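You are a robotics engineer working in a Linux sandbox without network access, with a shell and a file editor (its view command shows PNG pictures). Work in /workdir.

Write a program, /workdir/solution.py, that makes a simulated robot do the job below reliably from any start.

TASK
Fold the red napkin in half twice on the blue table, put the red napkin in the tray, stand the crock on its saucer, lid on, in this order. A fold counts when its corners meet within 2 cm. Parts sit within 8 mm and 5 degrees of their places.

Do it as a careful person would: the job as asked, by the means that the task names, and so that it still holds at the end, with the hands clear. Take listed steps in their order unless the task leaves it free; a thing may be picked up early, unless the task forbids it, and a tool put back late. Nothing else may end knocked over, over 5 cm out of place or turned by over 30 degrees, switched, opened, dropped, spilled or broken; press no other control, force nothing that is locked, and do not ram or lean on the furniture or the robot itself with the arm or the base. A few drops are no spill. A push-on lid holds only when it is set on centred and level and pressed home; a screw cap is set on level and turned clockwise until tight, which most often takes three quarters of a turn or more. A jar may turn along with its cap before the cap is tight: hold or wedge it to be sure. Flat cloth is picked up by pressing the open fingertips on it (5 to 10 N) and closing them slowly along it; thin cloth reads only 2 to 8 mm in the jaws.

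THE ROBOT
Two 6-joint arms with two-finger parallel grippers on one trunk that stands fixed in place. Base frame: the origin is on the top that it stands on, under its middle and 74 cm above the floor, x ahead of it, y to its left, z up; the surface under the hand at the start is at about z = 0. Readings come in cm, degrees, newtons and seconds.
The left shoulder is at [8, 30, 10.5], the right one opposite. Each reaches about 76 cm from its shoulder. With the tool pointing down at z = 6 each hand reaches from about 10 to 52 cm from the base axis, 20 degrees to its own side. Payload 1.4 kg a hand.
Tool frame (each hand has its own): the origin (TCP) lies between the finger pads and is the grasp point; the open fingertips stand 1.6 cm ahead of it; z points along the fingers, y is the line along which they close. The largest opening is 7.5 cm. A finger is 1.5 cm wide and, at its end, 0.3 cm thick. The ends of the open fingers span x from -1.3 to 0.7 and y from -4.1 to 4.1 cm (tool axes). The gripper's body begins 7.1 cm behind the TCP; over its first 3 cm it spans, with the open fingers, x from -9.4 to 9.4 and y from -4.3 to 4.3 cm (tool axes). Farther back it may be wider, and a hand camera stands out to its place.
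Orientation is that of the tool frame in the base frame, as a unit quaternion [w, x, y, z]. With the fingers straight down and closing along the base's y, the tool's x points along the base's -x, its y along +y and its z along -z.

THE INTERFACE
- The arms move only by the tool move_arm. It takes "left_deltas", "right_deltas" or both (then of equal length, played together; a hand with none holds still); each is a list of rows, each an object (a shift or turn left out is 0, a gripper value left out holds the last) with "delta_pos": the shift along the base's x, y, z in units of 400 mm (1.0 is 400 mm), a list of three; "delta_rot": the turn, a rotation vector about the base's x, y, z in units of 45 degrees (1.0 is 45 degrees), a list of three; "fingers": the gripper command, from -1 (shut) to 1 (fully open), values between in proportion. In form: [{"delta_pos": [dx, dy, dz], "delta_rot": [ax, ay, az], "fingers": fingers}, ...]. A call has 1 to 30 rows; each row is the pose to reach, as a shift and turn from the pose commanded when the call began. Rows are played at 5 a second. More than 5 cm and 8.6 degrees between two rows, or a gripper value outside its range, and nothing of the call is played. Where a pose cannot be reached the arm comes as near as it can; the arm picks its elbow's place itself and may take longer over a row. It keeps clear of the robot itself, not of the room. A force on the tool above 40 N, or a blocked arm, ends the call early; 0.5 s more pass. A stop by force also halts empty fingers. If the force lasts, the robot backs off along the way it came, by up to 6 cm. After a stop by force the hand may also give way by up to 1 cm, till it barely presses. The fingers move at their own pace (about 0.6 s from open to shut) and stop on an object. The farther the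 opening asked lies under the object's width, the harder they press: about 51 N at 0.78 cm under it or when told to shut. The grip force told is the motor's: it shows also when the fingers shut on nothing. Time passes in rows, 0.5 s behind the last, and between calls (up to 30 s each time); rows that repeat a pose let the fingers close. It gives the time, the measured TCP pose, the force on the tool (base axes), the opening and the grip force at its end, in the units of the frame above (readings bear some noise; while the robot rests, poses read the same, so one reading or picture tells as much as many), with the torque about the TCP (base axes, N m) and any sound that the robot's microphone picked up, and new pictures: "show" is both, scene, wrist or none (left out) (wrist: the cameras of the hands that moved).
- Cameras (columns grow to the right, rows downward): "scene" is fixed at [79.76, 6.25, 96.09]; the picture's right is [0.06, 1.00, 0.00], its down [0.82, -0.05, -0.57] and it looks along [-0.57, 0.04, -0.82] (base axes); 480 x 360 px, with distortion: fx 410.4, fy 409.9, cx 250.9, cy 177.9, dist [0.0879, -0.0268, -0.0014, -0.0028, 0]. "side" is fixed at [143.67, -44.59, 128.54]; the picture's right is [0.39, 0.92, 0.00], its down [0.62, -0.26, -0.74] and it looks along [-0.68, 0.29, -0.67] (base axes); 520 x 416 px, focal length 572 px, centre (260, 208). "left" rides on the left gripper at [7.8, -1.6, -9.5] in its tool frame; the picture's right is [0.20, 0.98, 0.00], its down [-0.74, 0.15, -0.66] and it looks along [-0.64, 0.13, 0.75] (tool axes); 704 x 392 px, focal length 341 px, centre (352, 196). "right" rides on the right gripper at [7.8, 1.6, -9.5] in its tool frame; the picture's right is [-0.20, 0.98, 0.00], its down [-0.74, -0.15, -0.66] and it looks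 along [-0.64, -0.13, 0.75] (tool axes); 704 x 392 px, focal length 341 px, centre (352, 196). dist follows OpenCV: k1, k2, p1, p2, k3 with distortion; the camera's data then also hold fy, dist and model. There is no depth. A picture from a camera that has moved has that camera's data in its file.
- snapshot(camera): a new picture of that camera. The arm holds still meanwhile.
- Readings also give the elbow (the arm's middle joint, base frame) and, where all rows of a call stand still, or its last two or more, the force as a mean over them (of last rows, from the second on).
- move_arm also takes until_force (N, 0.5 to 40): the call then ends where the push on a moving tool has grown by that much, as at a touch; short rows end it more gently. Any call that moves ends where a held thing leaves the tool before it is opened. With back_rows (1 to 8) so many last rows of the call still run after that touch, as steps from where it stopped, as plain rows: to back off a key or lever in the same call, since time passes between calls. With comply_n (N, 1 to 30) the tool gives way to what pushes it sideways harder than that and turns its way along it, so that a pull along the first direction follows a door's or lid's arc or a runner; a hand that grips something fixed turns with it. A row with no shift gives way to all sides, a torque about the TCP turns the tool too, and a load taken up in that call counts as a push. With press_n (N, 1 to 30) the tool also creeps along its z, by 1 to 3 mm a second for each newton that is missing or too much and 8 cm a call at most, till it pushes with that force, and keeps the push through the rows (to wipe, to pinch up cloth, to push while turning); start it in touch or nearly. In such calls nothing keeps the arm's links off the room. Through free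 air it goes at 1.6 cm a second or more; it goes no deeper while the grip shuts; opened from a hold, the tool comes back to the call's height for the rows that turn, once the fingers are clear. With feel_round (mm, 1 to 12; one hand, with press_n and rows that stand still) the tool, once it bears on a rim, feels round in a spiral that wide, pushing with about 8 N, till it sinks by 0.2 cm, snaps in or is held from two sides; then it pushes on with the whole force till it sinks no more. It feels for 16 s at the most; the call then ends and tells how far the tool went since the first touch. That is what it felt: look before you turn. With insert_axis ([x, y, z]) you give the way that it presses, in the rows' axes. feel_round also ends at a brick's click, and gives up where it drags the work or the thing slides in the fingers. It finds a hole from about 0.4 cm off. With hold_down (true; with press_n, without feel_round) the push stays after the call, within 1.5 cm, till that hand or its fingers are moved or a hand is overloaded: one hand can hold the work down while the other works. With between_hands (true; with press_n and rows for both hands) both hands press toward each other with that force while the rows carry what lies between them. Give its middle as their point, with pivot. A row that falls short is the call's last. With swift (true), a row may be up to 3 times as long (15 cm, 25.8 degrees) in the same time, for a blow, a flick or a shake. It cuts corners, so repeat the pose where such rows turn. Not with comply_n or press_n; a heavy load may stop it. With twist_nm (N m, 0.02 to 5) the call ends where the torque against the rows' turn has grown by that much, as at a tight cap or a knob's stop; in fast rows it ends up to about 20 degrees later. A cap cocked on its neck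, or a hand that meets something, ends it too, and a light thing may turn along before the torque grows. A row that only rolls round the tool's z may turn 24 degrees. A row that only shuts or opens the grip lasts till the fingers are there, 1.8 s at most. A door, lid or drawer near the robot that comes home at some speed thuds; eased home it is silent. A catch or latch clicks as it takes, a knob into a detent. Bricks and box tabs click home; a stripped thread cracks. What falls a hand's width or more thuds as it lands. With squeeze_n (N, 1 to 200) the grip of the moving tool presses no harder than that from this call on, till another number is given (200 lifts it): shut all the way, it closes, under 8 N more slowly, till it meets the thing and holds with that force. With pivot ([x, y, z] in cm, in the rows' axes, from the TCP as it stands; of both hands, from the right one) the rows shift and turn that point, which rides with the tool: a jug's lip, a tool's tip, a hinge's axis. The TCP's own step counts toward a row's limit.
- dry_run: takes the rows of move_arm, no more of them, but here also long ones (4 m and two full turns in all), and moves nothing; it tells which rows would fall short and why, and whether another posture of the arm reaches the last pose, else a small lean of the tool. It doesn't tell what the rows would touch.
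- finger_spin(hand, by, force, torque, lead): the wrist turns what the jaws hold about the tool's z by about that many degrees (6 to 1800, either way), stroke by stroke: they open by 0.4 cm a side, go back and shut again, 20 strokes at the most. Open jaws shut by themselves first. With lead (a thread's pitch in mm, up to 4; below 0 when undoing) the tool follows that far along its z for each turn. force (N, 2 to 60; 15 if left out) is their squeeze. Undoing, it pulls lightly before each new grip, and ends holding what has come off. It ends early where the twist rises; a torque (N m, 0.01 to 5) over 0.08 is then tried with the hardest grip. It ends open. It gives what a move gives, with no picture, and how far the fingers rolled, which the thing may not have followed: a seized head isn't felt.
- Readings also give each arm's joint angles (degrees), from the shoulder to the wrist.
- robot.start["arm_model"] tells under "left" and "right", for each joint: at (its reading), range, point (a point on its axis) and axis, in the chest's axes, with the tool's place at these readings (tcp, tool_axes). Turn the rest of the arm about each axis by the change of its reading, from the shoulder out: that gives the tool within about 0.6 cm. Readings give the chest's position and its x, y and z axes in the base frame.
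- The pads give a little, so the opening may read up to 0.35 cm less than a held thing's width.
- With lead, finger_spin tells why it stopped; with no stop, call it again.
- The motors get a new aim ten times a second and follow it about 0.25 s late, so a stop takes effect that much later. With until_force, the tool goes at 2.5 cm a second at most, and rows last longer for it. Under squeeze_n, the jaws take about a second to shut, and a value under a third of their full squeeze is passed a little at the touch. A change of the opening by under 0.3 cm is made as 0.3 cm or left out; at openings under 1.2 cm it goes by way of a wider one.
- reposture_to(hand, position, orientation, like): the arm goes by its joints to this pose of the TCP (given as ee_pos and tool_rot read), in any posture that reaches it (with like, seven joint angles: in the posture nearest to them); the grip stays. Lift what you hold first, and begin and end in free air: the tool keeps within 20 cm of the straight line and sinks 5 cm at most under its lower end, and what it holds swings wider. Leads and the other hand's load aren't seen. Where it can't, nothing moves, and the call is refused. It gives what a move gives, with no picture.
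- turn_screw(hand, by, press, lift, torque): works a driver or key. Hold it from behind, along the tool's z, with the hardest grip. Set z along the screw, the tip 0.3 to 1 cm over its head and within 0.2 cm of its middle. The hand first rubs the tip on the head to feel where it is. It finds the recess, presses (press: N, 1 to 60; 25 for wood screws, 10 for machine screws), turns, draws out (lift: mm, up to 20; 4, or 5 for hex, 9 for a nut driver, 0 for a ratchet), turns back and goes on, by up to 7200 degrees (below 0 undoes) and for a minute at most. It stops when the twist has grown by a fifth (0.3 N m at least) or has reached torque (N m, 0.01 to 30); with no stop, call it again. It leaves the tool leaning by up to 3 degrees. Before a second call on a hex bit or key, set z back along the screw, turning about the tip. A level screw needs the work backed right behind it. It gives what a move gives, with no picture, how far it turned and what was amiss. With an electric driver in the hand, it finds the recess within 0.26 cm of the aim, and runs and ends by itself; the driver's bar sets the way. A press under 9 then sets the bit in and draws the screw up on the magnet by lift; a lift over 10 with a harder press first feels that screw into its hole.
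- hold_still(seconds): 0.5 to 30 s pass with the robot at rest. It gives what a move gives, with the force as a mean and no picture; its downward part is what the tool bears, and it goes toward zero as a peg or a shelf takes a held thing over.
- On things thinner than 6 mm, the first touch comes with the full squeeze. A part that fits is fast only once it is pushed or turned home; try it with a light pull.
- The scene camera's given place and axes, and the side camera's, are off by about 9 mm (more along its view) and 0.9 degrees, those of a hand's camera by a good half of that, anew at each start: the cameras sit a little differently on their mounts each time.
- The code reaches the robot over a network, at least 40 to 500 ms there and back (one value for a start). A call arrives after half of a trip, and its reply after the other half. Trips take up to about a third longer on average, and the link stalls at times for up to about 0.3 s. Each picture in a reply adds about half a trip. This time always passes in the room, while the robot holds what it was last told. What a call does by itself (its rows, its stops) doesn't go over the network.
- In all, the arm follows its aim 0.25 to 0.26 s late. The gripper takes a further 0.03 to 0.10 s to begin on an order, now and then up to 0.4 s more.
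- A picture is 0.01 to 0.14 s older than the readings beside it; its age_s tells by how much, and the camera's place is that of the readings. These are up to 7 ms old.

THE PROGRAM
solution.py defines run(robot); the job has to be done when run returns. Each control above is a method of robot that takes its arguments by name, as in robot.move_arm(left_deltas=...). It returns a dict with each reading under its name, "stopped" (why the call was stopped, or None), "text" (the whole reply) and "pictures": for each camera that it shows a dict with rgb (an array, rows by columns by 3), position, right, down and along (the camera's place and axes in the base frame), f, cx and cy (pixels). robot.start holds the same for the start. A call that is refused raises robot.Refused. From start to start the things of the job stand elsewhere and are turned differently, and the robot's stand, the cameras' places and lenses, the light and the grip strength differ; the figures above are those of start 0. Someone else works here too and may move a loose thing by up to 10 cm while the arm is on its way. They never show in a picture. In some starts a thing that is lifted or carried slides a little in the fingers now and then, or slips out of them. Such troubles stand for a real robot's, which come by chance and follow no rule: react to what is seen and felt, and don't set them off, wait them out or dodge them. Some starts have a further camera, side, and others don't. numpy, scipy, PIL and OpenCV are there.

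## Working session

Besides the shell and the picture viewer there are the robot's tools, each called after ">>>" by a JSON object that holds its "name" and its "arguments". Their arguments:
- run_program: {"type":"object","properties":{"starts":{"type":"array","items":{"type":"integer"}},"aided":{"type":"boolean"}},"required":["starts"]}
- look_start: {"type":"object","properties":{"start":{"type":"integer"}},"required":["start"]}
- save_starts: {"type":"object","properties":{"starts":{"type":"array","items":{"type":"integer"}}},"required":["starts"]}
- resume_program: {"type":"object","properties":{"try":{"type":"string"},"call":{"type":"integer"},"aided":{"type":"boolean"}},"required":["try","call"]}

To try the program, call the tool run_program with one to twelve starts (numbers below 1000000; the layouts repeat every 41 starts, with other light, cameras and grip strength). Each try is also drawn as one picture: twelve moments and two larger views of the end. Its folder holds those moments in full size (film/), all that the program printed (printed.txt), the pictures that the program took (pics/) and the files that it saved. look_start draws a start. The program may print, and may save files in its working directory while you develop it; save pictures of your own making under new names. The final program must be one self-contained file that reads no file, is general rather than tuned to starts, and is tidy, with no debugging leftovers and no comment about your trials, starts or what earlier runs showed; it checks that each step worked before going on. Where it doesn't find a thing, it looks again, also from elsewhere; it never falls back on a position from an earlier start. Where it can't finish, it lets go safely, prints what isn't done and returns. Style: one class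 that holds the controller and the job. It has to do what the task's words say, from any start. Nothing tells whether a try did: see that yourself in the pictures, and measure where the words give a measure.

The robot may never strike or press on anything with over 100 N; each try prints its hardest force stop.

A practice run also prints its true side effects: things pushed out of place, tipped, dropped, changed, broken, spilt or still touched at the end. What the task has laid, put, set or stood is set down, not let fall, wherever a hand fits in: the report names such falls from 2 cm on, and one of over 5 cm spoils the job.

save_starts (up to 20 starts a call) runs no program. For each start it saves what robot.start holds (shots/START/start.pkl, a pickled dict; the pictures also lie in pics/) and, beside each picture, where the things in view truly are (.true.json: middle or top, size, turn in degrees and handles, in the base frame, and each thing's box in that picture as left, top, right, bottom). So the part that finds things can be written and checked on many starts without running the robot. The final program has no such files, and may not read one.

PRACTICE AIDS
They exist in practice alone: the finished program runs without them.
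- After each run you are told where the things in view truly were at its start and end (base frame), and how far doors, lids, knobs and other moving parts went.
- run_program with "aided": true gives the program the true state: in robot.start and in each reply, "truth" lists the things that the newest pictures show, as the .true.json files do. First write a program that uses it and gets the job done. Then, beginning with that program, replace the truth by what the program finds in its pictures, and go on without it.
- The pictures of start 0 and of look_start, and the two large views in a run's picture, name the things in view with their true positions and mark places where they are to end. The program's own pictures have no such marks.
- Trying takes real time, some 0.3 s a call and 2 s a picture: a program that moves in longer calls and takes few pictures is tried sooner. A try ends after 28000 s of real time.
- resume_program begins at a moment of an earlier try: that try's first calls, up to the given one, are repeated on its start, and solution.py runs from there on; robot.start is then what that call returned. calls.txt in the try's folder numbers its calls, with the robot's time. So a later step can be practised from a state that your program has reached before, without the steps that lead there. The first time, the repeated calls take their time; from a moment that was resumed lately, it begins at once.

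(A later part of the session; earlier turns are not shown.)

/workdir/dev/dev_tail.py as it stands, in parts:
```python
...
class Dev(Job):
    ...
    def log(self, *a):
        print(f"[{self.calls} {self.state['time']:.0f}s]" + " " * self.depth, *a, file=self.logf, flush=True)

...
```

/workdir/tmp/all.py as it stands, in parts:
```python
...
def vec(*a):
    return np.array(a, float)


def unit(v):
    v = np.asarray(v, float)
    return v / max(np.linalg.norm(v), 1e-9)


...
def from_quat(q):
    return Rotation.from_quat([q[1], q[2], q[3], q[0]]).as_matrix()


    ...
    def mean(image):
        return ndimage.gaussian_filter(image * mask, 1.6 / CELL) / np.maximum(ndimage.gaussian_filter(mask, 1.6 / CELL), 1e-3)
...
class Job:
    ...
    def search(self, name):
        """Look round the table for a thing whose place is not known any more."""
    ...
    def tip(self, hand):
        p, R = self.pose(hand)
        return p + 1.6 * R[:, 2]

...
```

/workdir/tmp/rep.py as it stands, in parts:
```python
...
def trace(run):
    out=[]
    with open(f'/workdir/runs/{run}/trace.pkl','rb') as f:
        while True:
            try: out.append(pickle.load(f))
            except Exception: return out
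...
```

```bash
cd /workdir; cat > tmp/f4.py <<'E'
exec(open('/workdir/tmp/rep.py').read())
import re
np.set_printoptions(precision=1,suppress=True,linewidth=220,floatmode='fixed')
def arr(s): return np.array(json.loads(s))
def num(s): return np.array([float(x) for x in re.findall(r'-?\d+\.?\d*(?:e-?\d+)?',s)])
for f in sorted(glob.glob('runs/026*/log.txt')+glob.glob('runs/05[2-4]*/log.txt')+glob.glob('runs/06[019]*/log.txt')):
    L=open(f).read().split('\n'); I=[i for i,l in enumerate(L) if '> fold_again' in l]
    if not I: continue
    T=trace(f.split('/')[1]); M={t[1]:t for t in T if t[0]=='move'}
    def C(call):
        for k in sorted((k for k in M if k<=call),reverse=True):
            n=[x for x in M[k][3].get('truth',[]) if x['name']=='red napkin']
            if n: return np.array(n[0]['own_corners'])
    for i in I:
        c0=int(L[i][1:].split()[0]); blk=L[i+1:i+16]
        p=[m for m in (re.search(r'pinch (\w+) (\[.*?\]) at (\[.*?\]) op .* w (\S+)',x) for x in blk) if m]
        g=[(k,m) for k,m in enumerate(re.match(r"\[(\d+) .*let_go .*'(\[.*?\])'",x) for x in blk) if m]
        if not p or not g: continue
        h=p[0][1]; grip=num(p[0][2]); spot=num(p[0][3])[:2]; tip=arr(g[0][1][2]); cg=int(g[0][1][1]); C0=C(c0)
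        o=np.argsort(np.linalg.norm(C0[:,:2]-grip,axis=1)); mov,sta=o[:2],o[2:]
        way=unit(C0[sta,:2].mean(0)-C0[mov,:2].mean(0)); side=vec(-way[1],way[0]); side*=-np.sign(side@(C0[mov,:2].mean(0)-grip))*1
        H=arr(re.search(r'\[\[.*?\]\]',blk[g[0][0]+1]).group(0)); R=C(cg+3)
        N=[x for x in (re.search(r'nap +(\[\[.*\]\])',x) for x in L[i+g[0][0]+3:i+40]) if x]
        if not N: continue
        E=arr(N[0][1]); z=from_quat(M[max(k for k in M if k<=cg)][3][h+'_tool_rot'])[:,2]; tilt=math.degrees(math.atan2(-z[:2]@way,-z[2]))
        u=lambda X,k:-(X[k,:2]-X[sta,:2].mean(0))@way; v=lambda X,k:(X[k,:2]-X[sta,:2].mean(0))@side
        print(f[5:8],f[14:18],h[0],f"tilt {tilt:3.0f} w {p[0][4]:4} len {np.linalg.norm(C0[sta,:2].mean(0)-C0[mov,:2].mean(0)):.1f} spot-in {(spot-C0[mov,:2].mean(0))@way:.1f} drag {(H[sta,:2]-C0[sta,:2]).mean(0)@way:4.1f} tip u {-(tip[:2]-H[sta,:2].mean(0))@way:.1f} z {tip[2]:.1f} dv {(tip[:2]-H[sta,:2].mean(0))@side-(spot-C0[mov,:2].mean(0))@side:4.1f}",'held u',u(H,mov),'z',H[mov,2],'end u',u(E,mov),'v',v(E,mov),'z',E[mov,2])
E
timeout 280 python3 tmp/f4.py
```

```text
026 1804 l tilt  22 w 0.31 len 29.7 spot-in 3.3 drag  0.3 tip u 3.7 z 2.3 dv -0.9 held u [6.5 7.9] z [6.2 5.1] end u [0.5 0.9] v [-0.8 -1.2] z [0.2 0.2]
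026 1806 l tilt  26 w 0.21 len 29.6 spot-in 3.3 drag -0.1 tip u 3.1 z 2.1 dv -0.4 held u [4.7 8.1] z [6.2 5.1] end u [-1.0  0.2] v [ 0.4 -0.3] z [0.1 0.5]
026 1807 l tilt  15 w 0.22 len 29.5 spot-in 3.7 drag -0.2 tip u 2.9 z 2.2 dv -0.6 held u [4.4 4.0] z [5.0 4.9] end u [-1.9 -1.4] v [-0.3  0.1] z [0.9 1.0]
026 1809 l tilt  32 w 0.36 len 29.5 spot-in 3.7 drag -0.1 tip u 3.3 z 2.4 dv -0.0 held u [6.2 6.7] z [5.9 4.7] end u [-0.2  0.7] v [ 0.2 -0.7] z [0.5 1.1]
026 1813 r tilt  55 w 0.28 len 30.4 spot-in 3.6 drag -1.9 tip u 1.9 z 2.3 dv -1.1 held u [1.9 1.9] z [4.2 3.1] end u [-0.9 -2.2] v [-0.0 -0.3] z [0.4 0.4]
026 1815 l tilt  22 w 0.32 len 30.5 spot-in 3.4 drag  0.2 tip u 4.1 z 2.2 dv -1.3 held u [7.0 7.6] z [5.4 4.1] end u [-0.6  0.2] v [-1.8 -2.2] z [0.4 0.2]
026 1817 l tilt  25 w 0.4  len 29.3 spot-in 3.6 drag  0.2 tip u 3.3 z 2.3 dv -1.6 held u [5.7 7.2] z [6.4 4.4] end u [-0.2  1.1] v [-0.5 -0.6] z [0.5 0.9]
026 1819 l tilt  19 w 0.37 len 29.9 spot-in 3.9 drag  0.1 tip u 3.5 z 2.2 dv -1.9 held u [6.4 8.2] z [5.8 5.1] end u [0.6 7.2] v [-2.0  3.7] z [1.6 0.7]
026 1826 l tilt  22 w 0.3  len 29.8 spot-in 3.7 drag  0.5 tip u 3.6 z 2.3 dv -0.6 held u [6.6 6.8] z [5.4 5.5] end u [-0.1  0.1] v [-0.6 -1.1] z [1.2 0.9]
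026 1834 r tilt  55 w 0.63 len 30.2 spot-in 3.4 drag -0.3 tip u 3.0 z 2.2 dv -0.1 held u [4.0 4.4] z [2.8 2.6] end u [ 0.2 -0.5] v [0.8 0.3] z [0.7 1.3]
052 1804 l tilt  20 w 0.29 len 28.9 spot-in 2.9 drag  0.2 tip u 5.4 z 2.4 dv -0.8 held u [8.0 8.9] z [6.2 4.8] end u [1.8 1.8] v [-0.8 -1.0] z [0.1 0.4]
053 1804 l tilt  14 w 0.47 len 29.5 spot-in 3.4 drag  0.3 tip u 2.1 z 2.2 dv -1.3 held u [5.7 5.9] z [3.8 2.5] end u [-1.0 -0.5] v [-1.6 -1.7] z [0.1 0.4]
054 1804 l tilt  29 w 0.26 len 29.6 spot-in 3.4 drag -0.3 tip u 2.9 z 2.2 dv -0.4 held u [3.2 7.8] z [5.1 1.3] end u [-1.1  7.7] v [0.9 7.1] z [0.2 0.3]
060 1846 r tilt  29 w 0.4  len 30.2 spot-in 3.8 drag -1.1 tip u 2.2 z 2.3 dv -0.8 held u [3.6 5.1] z [3.4 3.9] end u [-1.5 -0.3] v [-0.9 -1.2] z [0.3 0.8]
060 1849 r tilt  29 w 0.27 len 30.4 spot-in 4.0 drag -1.1 tip u 1.8 z 2.2 dv -0.8 held u [3.9 4.4] z [4.3 3.9] end u [-3.4 -2.6] v [0.0 0.2] z [0.4 1.0]
060 1868 l tilt  15 w 0.22 len 30.6 spot-in 4.1 drag -0.9 tip u 2.4 z 2.0 dv -0.5 held u [2.9 3.8] z [3.3 3.6] end u [-0.7 -2.8] v [1.0 0.2] z [0.4 1.3]
060 1871 r tilt  30 w 0.68 len 30.4 spot-in 3.4 drag -0.5 tip u 2.6 z 2.3 dv -0.8 held u [3.4 3.3] z [2.1 1.7] end u [-1.1 -0.3] v [ 0.0 -0.6] z [1.0 0.9]
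060 1874 r tilt  31 w 0.27 len 29.9 spot-in 3.9 drag -0.0 tip u 2.7 z 2.3 dv -0.0 held u [4.8 4.7] z [1.6 1.5] end u [-1.2  0.0] v [0.9 0.5] z [1.5 1.6]
061 1878 l tilt  15 w 0.31 len 30.5 spot-in 3.7 drag -0.8 tip u 3.9 z 2.3 dv -0.7 held u [5.3 6.6] z [5.6 3.7] end u [2.0 3.0] v [2.8 0.8] z [2.3 1.8]
061 1878 l tilt  17 w 0.42 len 29.8 spot-in 3.5 drag  0.3 tip u 3.9 z 2.4 dv -0.6 held u [6.9 6.6] z [3.4 4.6] end u [1.7 1.2] v [-0.2 -1.0] z [1.9 0.4]
061 1906 l tilt  21 w 0.26 len 29.0 spot-in 2.9 drag  0.4 tip u 3.8 z 2.2 dv  0.6 held u [4.8 2.7] z [4.4 4.6] end u [0.1 0.5] v [ 1.9 -0.3] z [0.8 0.2]
061 1912 r tilt  30 w 0.76 len 31.3 spot-in 4.4 drag -1.0 tip u 3.9 z 2.1 dv -0.9 held u [9.2 3.0] z [1.3 4.8] end u [10.3  1.2] v [10.8 -1.5] z [0.5 0.1]
061 1915 r tilt  30 w 0.32 len 31.0 spot-in 4.1 drag -0.6 tip u 3.1 z 2.2 dv  0.1 held u [6.2 5.8] z [3.7 3.7] end u [-0.3 -0.6] v [-0.6 -0.5] z [1.0 0.7]
061 1918 r tilt  28 w 0.18 len 29.8 spot-in 4.0 drag -0.4 tip u 3.5 z 2.3 dv -1.3 held u [ 5.3 22.1] z [5.7 0.4] end u [ 0.3 22.4] v [-0.1  3.7] z [1.7 0.8]
069 1927 l tilt  33 w 0.4  len 30.2 spot-in 4.0 drag  0.3 tip u 4.1 z 2.1 dv  1.3 held u [7.7 7.4] z [4.4 6.5] end u [0.7 0.2] v [1.3 0.3] z [1.5 0.2]
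069 1939 l tilt  23 w 0.37 len 30.3 spot-in 4.0 drag  0.2 tip u 3.9 z 2.3 dv -0.3 held u [7.8 6.8] z [3.9 5.1] end u [0.8 1.1] v [-0.1 -0.7] z [1.8 0.5]
069 1940 l tilt  33 w 0.29 len 30.1 spot-in 3.6 drag  0.0 tip u 4.0 z 2.4 dv -1.2 held u [4.5 7.9] z [6.8 5.8] end u [2.1 2.4] v [-2.6 -2.1] z [0.1 0.6]
069 1951 r tilt  53 w 0.37 len 30.0 spot-in 3.8 drag -0.0 tip u 4.1 z 2.3 dv -0.4 held u [4.8 6.5] z [4.1 3.9] end u [1.1 1.3] v [-0.7 -0.7] z [0.2 0.3]
```

```bash
cd /workdir; ls dev; wc -l dev/p*.py; cat dev/build.sh; cat tmp/v.sh
```

```text
a_core.py
b_exp.py
build.sh
dev_tail.py
main.py
p1_geom.py
p2_vision.py
p3_cloth.py
p4_base.py
p5_spread.py
p6_fold.py
p7_crock.py
p8_job.py
res.py
x1.py
x10.py
x11.py
x12.py
x13.py
x14.py
x15.py
x16.py
x17.py
x18.py
x19.py
x2.py
x20.py
x21.py
x22.py
x23.py
x24.py
x25.py
x26.py
x27.py
x28.py
x29.py
x3.py
x30.py
x31.py
x32.py
x33.py
x34.py
x35.py
x36.py
x37.py
x38.py
x39.py
x4.py
x5.py
x6.py
x7.py
x8.py
x9.py
xh.py
xv.py
   135 dev/p1_geom.py
   245 dev/p2_vision.py
   249 dev/p3_cloth.py
   411 dev/p4_base.py
   506 dev/p5_spread.py
   233 dev/p6_fold.py
   155 dev/p7_crock.py
    37 dev/p8_job.py
  1971 total
#!/bin/bash
# build.sh [experiment file]: without an argument the final program
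cd /workdir/dev
if [ -z "$1" ]; then cat p[0-9]*.py main.py > ../solution.py; else cat p[0-9]*.py dev_tail.py res.py xh.py "$1" > ../solution.py; fi
python3 -m py_compile ../solution.py && date
cd /tmp && python3 -c "import sys; sys.path.insert(0,'/workdir'); import solution; print('import ok')"
#!/bin/bash
cd /workdir; cp dev/$1 dev/xv.py; echo "$2" >> dev/xv.py; dev/build.sh xv.py
```

```bash
cd /workdir; cat dev/p4_base.py
```

```text
# ---------------------------------------------------------------- controller and job

class Unfinished(Exception):
    """A step of the job could not be done."""


REST = {"left": vec(20, -15, 65, 80, 0, 0), "right": vec(-20, -15, 65, 80, 0, 0)}
SWEEP = [vec(az, -10, 65, 82, 28 * way, 105 * way) for az, way in ((-10, -1), (30, 1), (70, -1), (-30, 1), (20, 0), (85, 1))]
HOME = joints("left", vec(39, 30, 11), DOWN)  # the posture at which the tool's place reads true
SPREAD = np.r_[0.4, 0.4, 0.4, 2.3, 1.3, 2.2, np.full(3, 0.38), np.full(3, 0.35), np.full(3, 0.17)]


class Job:
    def __init__(self, robot):
        self.robot = robot
        self.state = robot.start
        self.errors = {h: np.zeros(15) for h in HANDS}
        self.errors.update(scene=np.zeros(6), side=np.zeros(6))
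        self.aim = {h: self.reading(h) for h in HANDS}
        self.jaws = {h: 7.5 for h in HANDS}
        self.adrift = set()  # hands whose aim is known only roughly, since a row fell short
        self.holding = set()  # hands that have pinched the napkin and not let it go
        self.places = {}
        self.disturbed = False  # whether a thing has been moved since room for the napkin was chosen
        self.loose = None  # where the open corners of the folded napkin lie
        self.lenience = 0.0  # by how much the checks of the folds have been eased
        self.lookouts = {}
        self.blues = {}  # of each camera, the bluest colour in each of its pictures

    # ------------------------------------------------------------ moving

    def reading(self, hand):
        return vec(*self.state[hand + "_ee_pos"]), from_quat(self.state[hand + "_tool_rot"])

    def angles(self, hand):
        return joints(hand, *self.reading(hand))

    def pose(self, hand):
        return self.true(hand, self.angles(hand))

    def shift(self, hand, e):
        return forward(hand, HOME)[0] - forward(hand, HOME + e[:6])[0] + e[12:]

    def true(self, hand, q, errors=None):
        """Where the tool truly is at these readings; the errors are of joints, camera mount and tool."""
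        e = self.errors[hand] if errors is None else errors
        p, R = forward(hand, q + e[:6])
        return p + self.shift(hand, e), R

    def width(self, hand):
        return self.state[hand + "_width"]

    def posture(self, hand, p, R):
        """Joint readings that truly put the tool at p, turned as nearly to R as the arm reaches; or None."""
        offsets = self.errors[hand][:6]
        p = p - self.shift(hand, self.errors[hand])
        axis = np.cross(vec(*(p[:2] - BASE[hand]), 0), UP)
        for extra in sorted(np.arange(-70, 125, 1.5), key=abs):
            leaning = turn(axis, extra) @ R
            q = joints(hand, p, leaning)
            for _ in range(3):
                if abs(q[5]) > 113:
                    leaning = turn(leaning[:, 2], math.copysign(112, q[5]) - q[5]) @ leaning
                    q = joints(hand, p, leaning)
            if slack(q - offsets) > 0 and unhindered(hand, q):
                return q - offsets
        return None

    def command(self, hand, p, R):
        q = self.posture(hand, p, R)
        if q is None:
            raise Unfinished("a place is out of reach")
        return q

    def exactly(self, hand, p, R, margin=1.0):
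        """The arm's balls if it reaches this very pose, else None."""
        q = joints(hand, p - self.shift(hand, self.errors[hand]), R)
        if slack(q - self.errors[hand][:6]) > margin and unhindered(hand, q):
            return body(hand, q)
        return None

    def leeway(self, poses):
        """The least shift along x that brings all of these (hand, place, turn) into reach."""
        for x in sorted(np.arange(-15, 15.1, 1.5), key=lambda x: abs(x - 0.1)):
            if all(self.posture(hand, p + (x, 0, 0), R) is not None for hand, p, R in poses):
                return vec(x, 0, 0)
        raise Unfinished("a place is out of reach")

    def within_reach(self, hand, p, R):
        """This pose of an empty hand, shifted along x as far as need be, or else with the tool upright."""
        try:
            return p + self.leeway([(hand, p, R)]), R
        except Unfinished:
            R = tool(heading(p[:2] - BASE[hand]))
            return p + self.leeway([(hand, p, R)]), R

    def play(self, tracks, jaws=None, rest=0, **options):
        """Send each hand through its joint angles, a row each; jaws gives openings in cm, one or one a row."""
        count = max(len(t) for t in tracks.values()) + rest
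        for first in range(0, count, 30):
            rows, aim, widths = {}, {}, {}
            for hand, track in tracks.items():
                p0, R0 = self.aim[hand]
                opening = np.broadcast_to((jaws or {}).get(hand, self.jaws[hand]), count)
                rows[hand + "_deltas"] = []
                for k in range(first, min(count, first + 30)):
                    p, R = aim[hand] = forward(hand, track[min(k, len(track) - 1)])
                    widths[hand] = float(opening[k])
                    rows[hand + "_deltas"].append({"delta_pos": ((p - p0) / 40).tolist(),
                                                   "delta_rot": (rotvec(R @ R0.T) / 45).tolist(),
                                                   "fingers": min(1.0, widths[hand] / 3.75 - 1)})
            try:
                self.state = self.robot.move_arm(**rows, **options)
            except self.robot.Refused as refusal:
                raise Unfinished(f"a move was refused ({refusal})") from refusal
            self.aim.update(aim)
            self.jaws.update(widths)
            if self.state["stopped"] or "out of reach" in self.state["text"]:
                for hand in tracks:
                    if self.state["stopped"] or "short by 0.0 cm" not in self.state["text"]:
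                        self.aim[hand] = self.reading(hand)
                    else:
                        self.aim[hand] = self.aim[hand][0], self.reading(hand)[1]
                if not self.state["stopped"]:
                    self.adrift.update(tracks)
                return False
        return True

    def thin(self, routes, step):
        """Rows along finely sampled joint routes, none longer than step cm or the matching turn."""
        def resampled(route, marks, way):
            return np.array([np.interp(marks, way, joint) for joint in np.transpose(route)]).T
        routes = {h: resampled(r, np.arange(2 * len(r) - 1) / 2, range(len(r))) for h, r in routes.items()}
        lengths = []
        for hand, route in routes.items():
            poses = [forward(hand, q) for q in route]
            lengths.append([max(np.linalg.norm(b[0] - a[0]) / step,
                                np.linalg.norm(rotvec(b[1] @ a[1].T)) / max(7.5, 1.65 * step))
                            for a, b in zip(poses, poses[1:])])
        way = np.r_[0, np.cumsum(np.max(lengths, axis=0) + 1e-6)]
        marks = np.linspace(0, way[-1], math.ceil(way[-1]) + 1)[1:]
        return {h: resampled(r, marks, way) for h, r in routes.items()}

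    def aimed(self, hand):
        return joints(hand, *self.aim[hand])

    def route(self, hand, goal):
        """Joint angles on the way to these, with the hand kept up."""
        route = np.linspace(self.aimed(hand), goal, 21)
        floor = min(forward(hand, route[0])[0][2], forward(hand, goal)[0][2], 14)
        for q in route[1:-1]:
            while forward(hand, q)[0][2] < floor and q[1] > -30:
                q[1] -= 1
        return route

    def swing(self, goals, jaws=None, step=8.0, **options):
        """Go by the joints to these angles, with empty hands; by way of their rest if the arms would come close."""
        left, right = (self.route(h, goals.get(h, self.aimed(h)))[2:-2:2] for h in HANDS)
        idle = [h for h in HANDS if h not in self.holding]
        if idle and min(gap(body("left", a), body("right", b)) for a, b in zip(left, right)) < APART - 1:
            self.play(self.thin({h: self.route(h, REST[h]) for h in idle}, step), swift=True)
        return self.play(self.thin({h: self.route(h, q) for h, q in goals.items()}, step), jaws, swift=step > 4.6, **options)

    def rest(self, *hands):
        """Take empty hands out of the way."""
        if any(np.abs(self.aimed(h) - REST[h]).max() > 0.1 for h in hands):
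            self.swing({h: REST[h] for h in hands})
        for hand in self.adrift.intersection(hands):
            p, R = self.aim[hand] = forward(hand, REST[hand])
            self.state = self.robot.reposture_to(hand=hand, position=p.tolist(), orientation=to_quat(R),
                                                 like=self.state[hand + "_joint angles"])
            self.adrift.remove(hand)

    def glide(self, ways, jaws=None, step=4.0, **options):
        """Take each hand in straight lines through its list of true poses."""
        routes = {}
        for hand, way in ways.items():
            way = [self.true(hand, self.aimed(hand))] + list(way)
            route = [self.aimed(hand)]
            for (p0, R0), (p1, R1) in zip(way, way[1:]):
                spin = rotvec(R1 @ R0.T)
                for s in np.linspace(0, 1, 9)[1:]:
                    R = Rotation.from_rotvec(spin * s, degrees=True).as_matrix() @ R0
                    q = self.posture(hand, p0 + (p1 - p0) * s, R)
                    route.append(route[-1] if q is None else q)
            routes[hand] = route
        return self.play(self.thin(routes, step), jaws, **options)

    def settle(self, goals, within=0.15, tries=3):
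        """Take out what the soft joints lag behind these true poses."""
        for _ in range(tries):
            tracks = {}
            for hand, (p, R) in goals.items():
                q = self.posture(hand, p, R)
                if q is not None and np.linalg.norm(self.pose(hand)[0] - p) > within:
                    tracks[hand] = [self.aimed(hand) + np.clip(q - self.angles(hand), -2, 2)]
                    tracks[hand][0][3] = min(tracks[hand][0][3], 87.0)
            if not tracks or not self.play(tracks):
                break

    def hold(self, jaws, rows=1, **options):
        return self.play({h: [self.aimed(h)] * rows for h in jaws}, jaws, **options)

    # ------------------------------------------------------------ seeing

    def placed(self, view, errors=None):
        """The view with its camera where it truly was."""
        e = self.errors[view["name"]] if errors is None else errors
        if view["name"] in HANDS:
            p, R = self.true(view["name"], view["q"], e)
            at, axes = self.mount(view["name"], e)
            return dict(view, at=p + R @ at, axes=axes @ R.T)
        spin = Rotation.from_rotvec(e[3:], degrees=True).as_matrix()
        return dict(view, at=view["given"][0] + e[:3], axes=view["given"][1] @ spin.T)

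    def mount(self, hand, errors=None):
        e = self.errors[hand] if errors is None else errors
        return CAMERA_AT[hand] + e[6:9], CAMERA_AXES[hand] @ Rotation.from_rotvec(e[9:12], degrees=True).as_matrix().T

    def view(self, name, picture):
        rgb = np.asarray(picture["rgb"])
        smooth = cv2.GaussianBlur(rgb.astype(np.float32), (0, 0), 0.8)
        view = {"name": name, "rgb": rgb, "f": picture["f"], "fy": picture.get("fy", picture["f"]),
                "cx": picture["cx"], "cy": picture["cy"], "dist": picture.get("dist"),
                "given": (vec(*picture["position"]), np.array([picture["right"], picture["down"], picture["along"]])),
                "colours": log_colours(rgb), "warm": smooth[..., 0] - smooth[..., 2], "free": np.ones(rgb.shape[:2], np.uint8)}
        self.blues.setdefault(name, []).append(bluest(view["colours"]))
        self.paint(view)
        if name in HANDS:
            view["q"], view["width"] = self.angles(name), self.width(name)
            view["free"] = unhidden(*self.mount(name), view["width"], 7 if self.errors[name].any() else 20)
        return self.placed(view)

    def paint(self, view):
        """Tell the materials in a picture by comparison with the table, the bluest thing in its camera's first pictures."""
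        seen, known = bluest(view["colours"]), max(self.blues[view["name"]][:5], key=blueness)
        view["tints"] = view["colours"] - (seen if abs(blueness(seen - known)) < 0.1 else known)
        view["is"] = materials(view["tints"])

    def look(self, name):
        return self.view(name, self.robot.snapshot(camera=name)["pictures"][name])

    def lookout_table(self, hand):
        """Random postures at base angle 0 from which the hand camera looks downward."""
        if hand not in self.lookouts:
            rng = np.random.default_rng(0)
            rows = []
            for q in rng.uniform([0, -28, 32, 55, -55, -112], [0, 65, 125, 82, 55, 112], (4000, 6)):
                p, R = forward(hand, q)
                at, axes = p + R @ CAMERA_AT[hand], CAMERA_AXES[hand] @ R.T
                if p[2] > 13 and at[2] > 17 and axes[2, 2] < -0.45 and p[0] > 16:
                    rows.append((q, at - vec(*BASE[hand], 0), axes, p[2]))
            self.lookouts[hand] = [np.array(column) for column in zip(*rows)]
        return self.lookouts[hand]

    def lookout(self, hand, points, width, unlike=(), other=None, above=13):
        """Joint angles from which the hand camera shows these points best."""
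        qs, at, axes, height = self.lookout_table(hand)
        free = unhidden(*self.mount(hand), width, 18)
        free[:14], free[-14:], free[:, :14], free[:, -14:] = 0, 0, 0, 0
        local = points[::1 + len(points) // 24] - vec(*BASE[hand], 0)
        ranked = []
        for az in np.clip(heading(local.mean(0)) + np.arange(-30, 31, 10), -95, 95):
            sight = (local @ turn(UP, az))[None] - at[:, None]
            d = sight @ axes.transpose(0, 2, 1)
            uv = (vec(352, 196) + 340.7 * d[..., :2] / np.maximum(d[..., 2:], 0.5)).astype(int)
            seen = free[np.clip(uv[..., 1], 0, 391), np.clip(uv[..., 0], 0, 703)]
            far = np.linalg.norm(sight, axis=2)
            merit = (seen * np.minimum(1, 30 / far) * (sight[..., 2] / far) ** 2).mean(1) * seen.mean(1) ** 2
            q = qs + vec(az, 0, 0, 0, 0, 0)
            score = merit * np.exp(-np.abs(q - self.aimed(hand)).max(1) / 400) * (height > above)
            for used in unlike:
                score = score * step_up(np.abs(q - used).max(1), 0, 110)
            order = np.argsort(-score)
            ranked += [(score[i], q[i]) for i in np.r_[order[:40], order[40:600:8]]]
        others = body(OTHER[hand], self.aimed(OTHER[hand]) if other is None else other)
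        for score, q in sorted(ranked, key=lambda r: -r[0]):
            way = np.linspace(q, self.aimed(hand), 7)[:5]
            if all(gap(body(hand, on_way), others) > APART + 1 and unhindered(hand, on_way) for on_way in way):
                return q - self.errors[hand][:6]
        return REST[hand]

    # ------------------------------------------------------------ finding the things, and the arms' errors

    def visit(self, goals, width=7.5):
        """Pictures from the hand cameras at these joint angles."""
        self.swing(goals, {h: width for h in goals}, step=9.0, rest=1)
        return [self.look(h) for h in goals]

    def find_things(self, views):
        taken = []
        for name, room in (("tray", 15), ("saucer", 8), ("lid", 7), ("crock", 7), ("napkin", 0)):
            self.places[name] = spot(views, name, taken)
            if self.places[name] is not None:
                taken.append((self.places[name], room))
        return len(taken) == 5

    def survey(self):
        """Find every thing, and fit the errors of joints and cameras to the things' outlines."""
        views = [self.view(n, p) for n, p in self.state["pictures"].items()]
        self.glide({h: [(self.pose(h)[0] + 5 * UP, turn(self.pose(h)[1][:, 1], -15) @ self.pose(h)[1])] for h in HANDS})
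        for k, posture in enumerate(SWEEP):
            views += self.visit({h: posture * MIRROR[h] for h in HANDS})
            if k in (1, 2):
                views += [self.look(n) for n in ("scene", "side") if n in self.robot.start["pictures"]]
            for view in views if k else ():
                self.paint(view)
            if k and self.find_things(views):
                break
        else:
            raise Unfinished("not found: " + ", ".join(n for n, p in self.places.items() if p is None))
        self.calibrate(views, (30, 14, 7))
        used = {h: [v["q"] for v in views if v["name"] == h] for h in HANDS}
        for k in range(4):
            goals = {}
            for hand in HANDS:
                near = sorted(STUFF, key=lambda n: np.linalg.norm(self.places[n][:2] - BASE[hand]))
                near = [n for n in near if np.linalg.norm(self.places[n][:2] - BASE[hand]) < 48] or near[:1]
                name = near[k % len(near)]
                goals[hand] = self.lookout(hand, outline(name, self.places[name])[::4], 7.5, used[hand][1:],
                                           goals.get(OTHER[hand], REST[OTHER[hand]]))
                used[hand].append(goals[hand])
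            views += self.visit(goals)
        self.calibrate(views, (14, 7, 4))
        known = [ring(p, 5) for p in (np.zeros(2), *BASE.values())] + [outline(n, self.places[n]) for n in STUFF]
        self.inside = table_top([self.placed(v) for v in views], np.vstack(known)[:, :2])

    def spotted(self, views, name):
        """A thing's rough place in these pictures, away from the other things; or None."""
        others = [n for n in STUFF if n != name and name != "napkin"]
        return spot(views, name, [(self.places[n], 15 if n == "tray" else 4) for n in others])

    def search(self, name):
        """Look round the table for a thing whose place is not known any more."""
        self.rest(*HANDS)
        views = [self.look("scene")]
        for posture in SWEEP:
            views += self.visit({h: posture * MIRROR[h] for h in HANDS}, 0.0)
            found = self.spotted(views, name)
            if found is not None:
                self.places[name] = found
                return
        raise Unfinished(f"the {name} is not to be seen")

    def watch(self, view, names=STUFF):
        """Follow the rigid things that a picture of the scene shows away from their places; which they are."""
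        moved = []
        for name in names:
            found = measure([view], name, self.places[name])
            rough = self.spotted([view], name) if found is None else None
            found = found if rough is None else measure([view], name, rough)
            if found is not None and 1.5 < np.linalg.norm((found - self.places[name])[:2]) < 13:
                self.places[name] = found
                moved.append(name)
        self.disturbed |= bool(moved)
        return moved

    def calibrate(self, views, reaches):
        """Least squares over the errors of arms and cameras and the places of the rigid things."""
        names = list(self.errors) + list(STUFF)
        value = lambda n: self.errors[n] if n in self.errors else self.places[n]
        ends = np.cumsum([len(value(n)) for n in names])
        part = {n: np.arange(end - len(value(n)), end) for n, end in zip(names, ends)}
        x = np.concatenate([value(n) for n in names])
        mean, spread = x.copy(), np.full(len(x), 3.0)
        for n in self.errors:
            mean[part[n]], spread[part[n]] = 0, SPREAD if n in HANDS else 0.6
        spread[[part[n][2] for n in RIMS]] = 0.01
        tips = {(h, side): [] for h in HANDS for side in (-1, 1)}
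        for view in views:
            if view["name"] in HANDS and view["width"] > 7.3:
                for side, uv in view.setdefault("tips", fingertips(view)).items():
                    tips[view["name"], side].append(uv)

        def tip_misfit(hand, side, uv):
            def misfit(x):
                at, axes = self.mount(hand, x[part[hand]])
                return (project(dict(HAND_LENS, at=at, axes=axes), tip_point(side, 7.5))[0] - uv) / 1.2
            return misfit, part[hand][6:12], 99.0, 1.0

        def rim_misfit(view, reach):
            now = self.placed(view, x[part[view["name"]]])
            seen = {n: rim_edges(now, n, x[part[n]], reach if view["name"] in HANDS else reach / 2) for n in STUFF}
            seen = {n: s for n, s in seen.items() if len(s[0]) > 7}

            def misfit(x):
                now = self.placed(view, x[part[view["name"]]])
                return np.concatenate([((project(now, outline(n, x[part[n]])[k])[0] - uv) * normal).sum(1)
                                       for n, (k, uv, normal) in seen.items()])
            count = sum(len(s[0]) for s in seen.values())
            noise = 1.5 if view["name"] in HANDS else 0.7
            return misfit, np.concatenate([part[n] for n in [view["name"], *seen]]), reach / 3, \
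                min(1, 10 / count) / noise ** 2 if count else 0

        for reach in reaches:
            terms = [tip_misfit(h, side, np.median(uv, axis=0)) for (h, side), uv in tips.items() if uv]
            terms += [t for t in (rim_misfit(v, reach) for v in views) if t[3]]
            slopes = [np.transpose([(f(x + 0.01 * (np.arange(len(x)) == i)) - f(x)) * 100 for i in used])
                      for f, used, _, _ in terms]
            for _ in range(6):
                H, g = np.diag(spread ** -2), (x - mean) / spread ** 2
                for (f, used, scale, weight), J in zip(terms, slopes):
                    r = f(x)
                    w = weight / (1 + (r / scale) ** 2)
                    H[np.ix_(used, used)] += J.T @ (J * w[:, None])
                    g[used] += J.T @ (w * r)
                x = x - np.linalg.solve(H, g)
        for n in names:
            value(n)[:] = x[part[n]]
```

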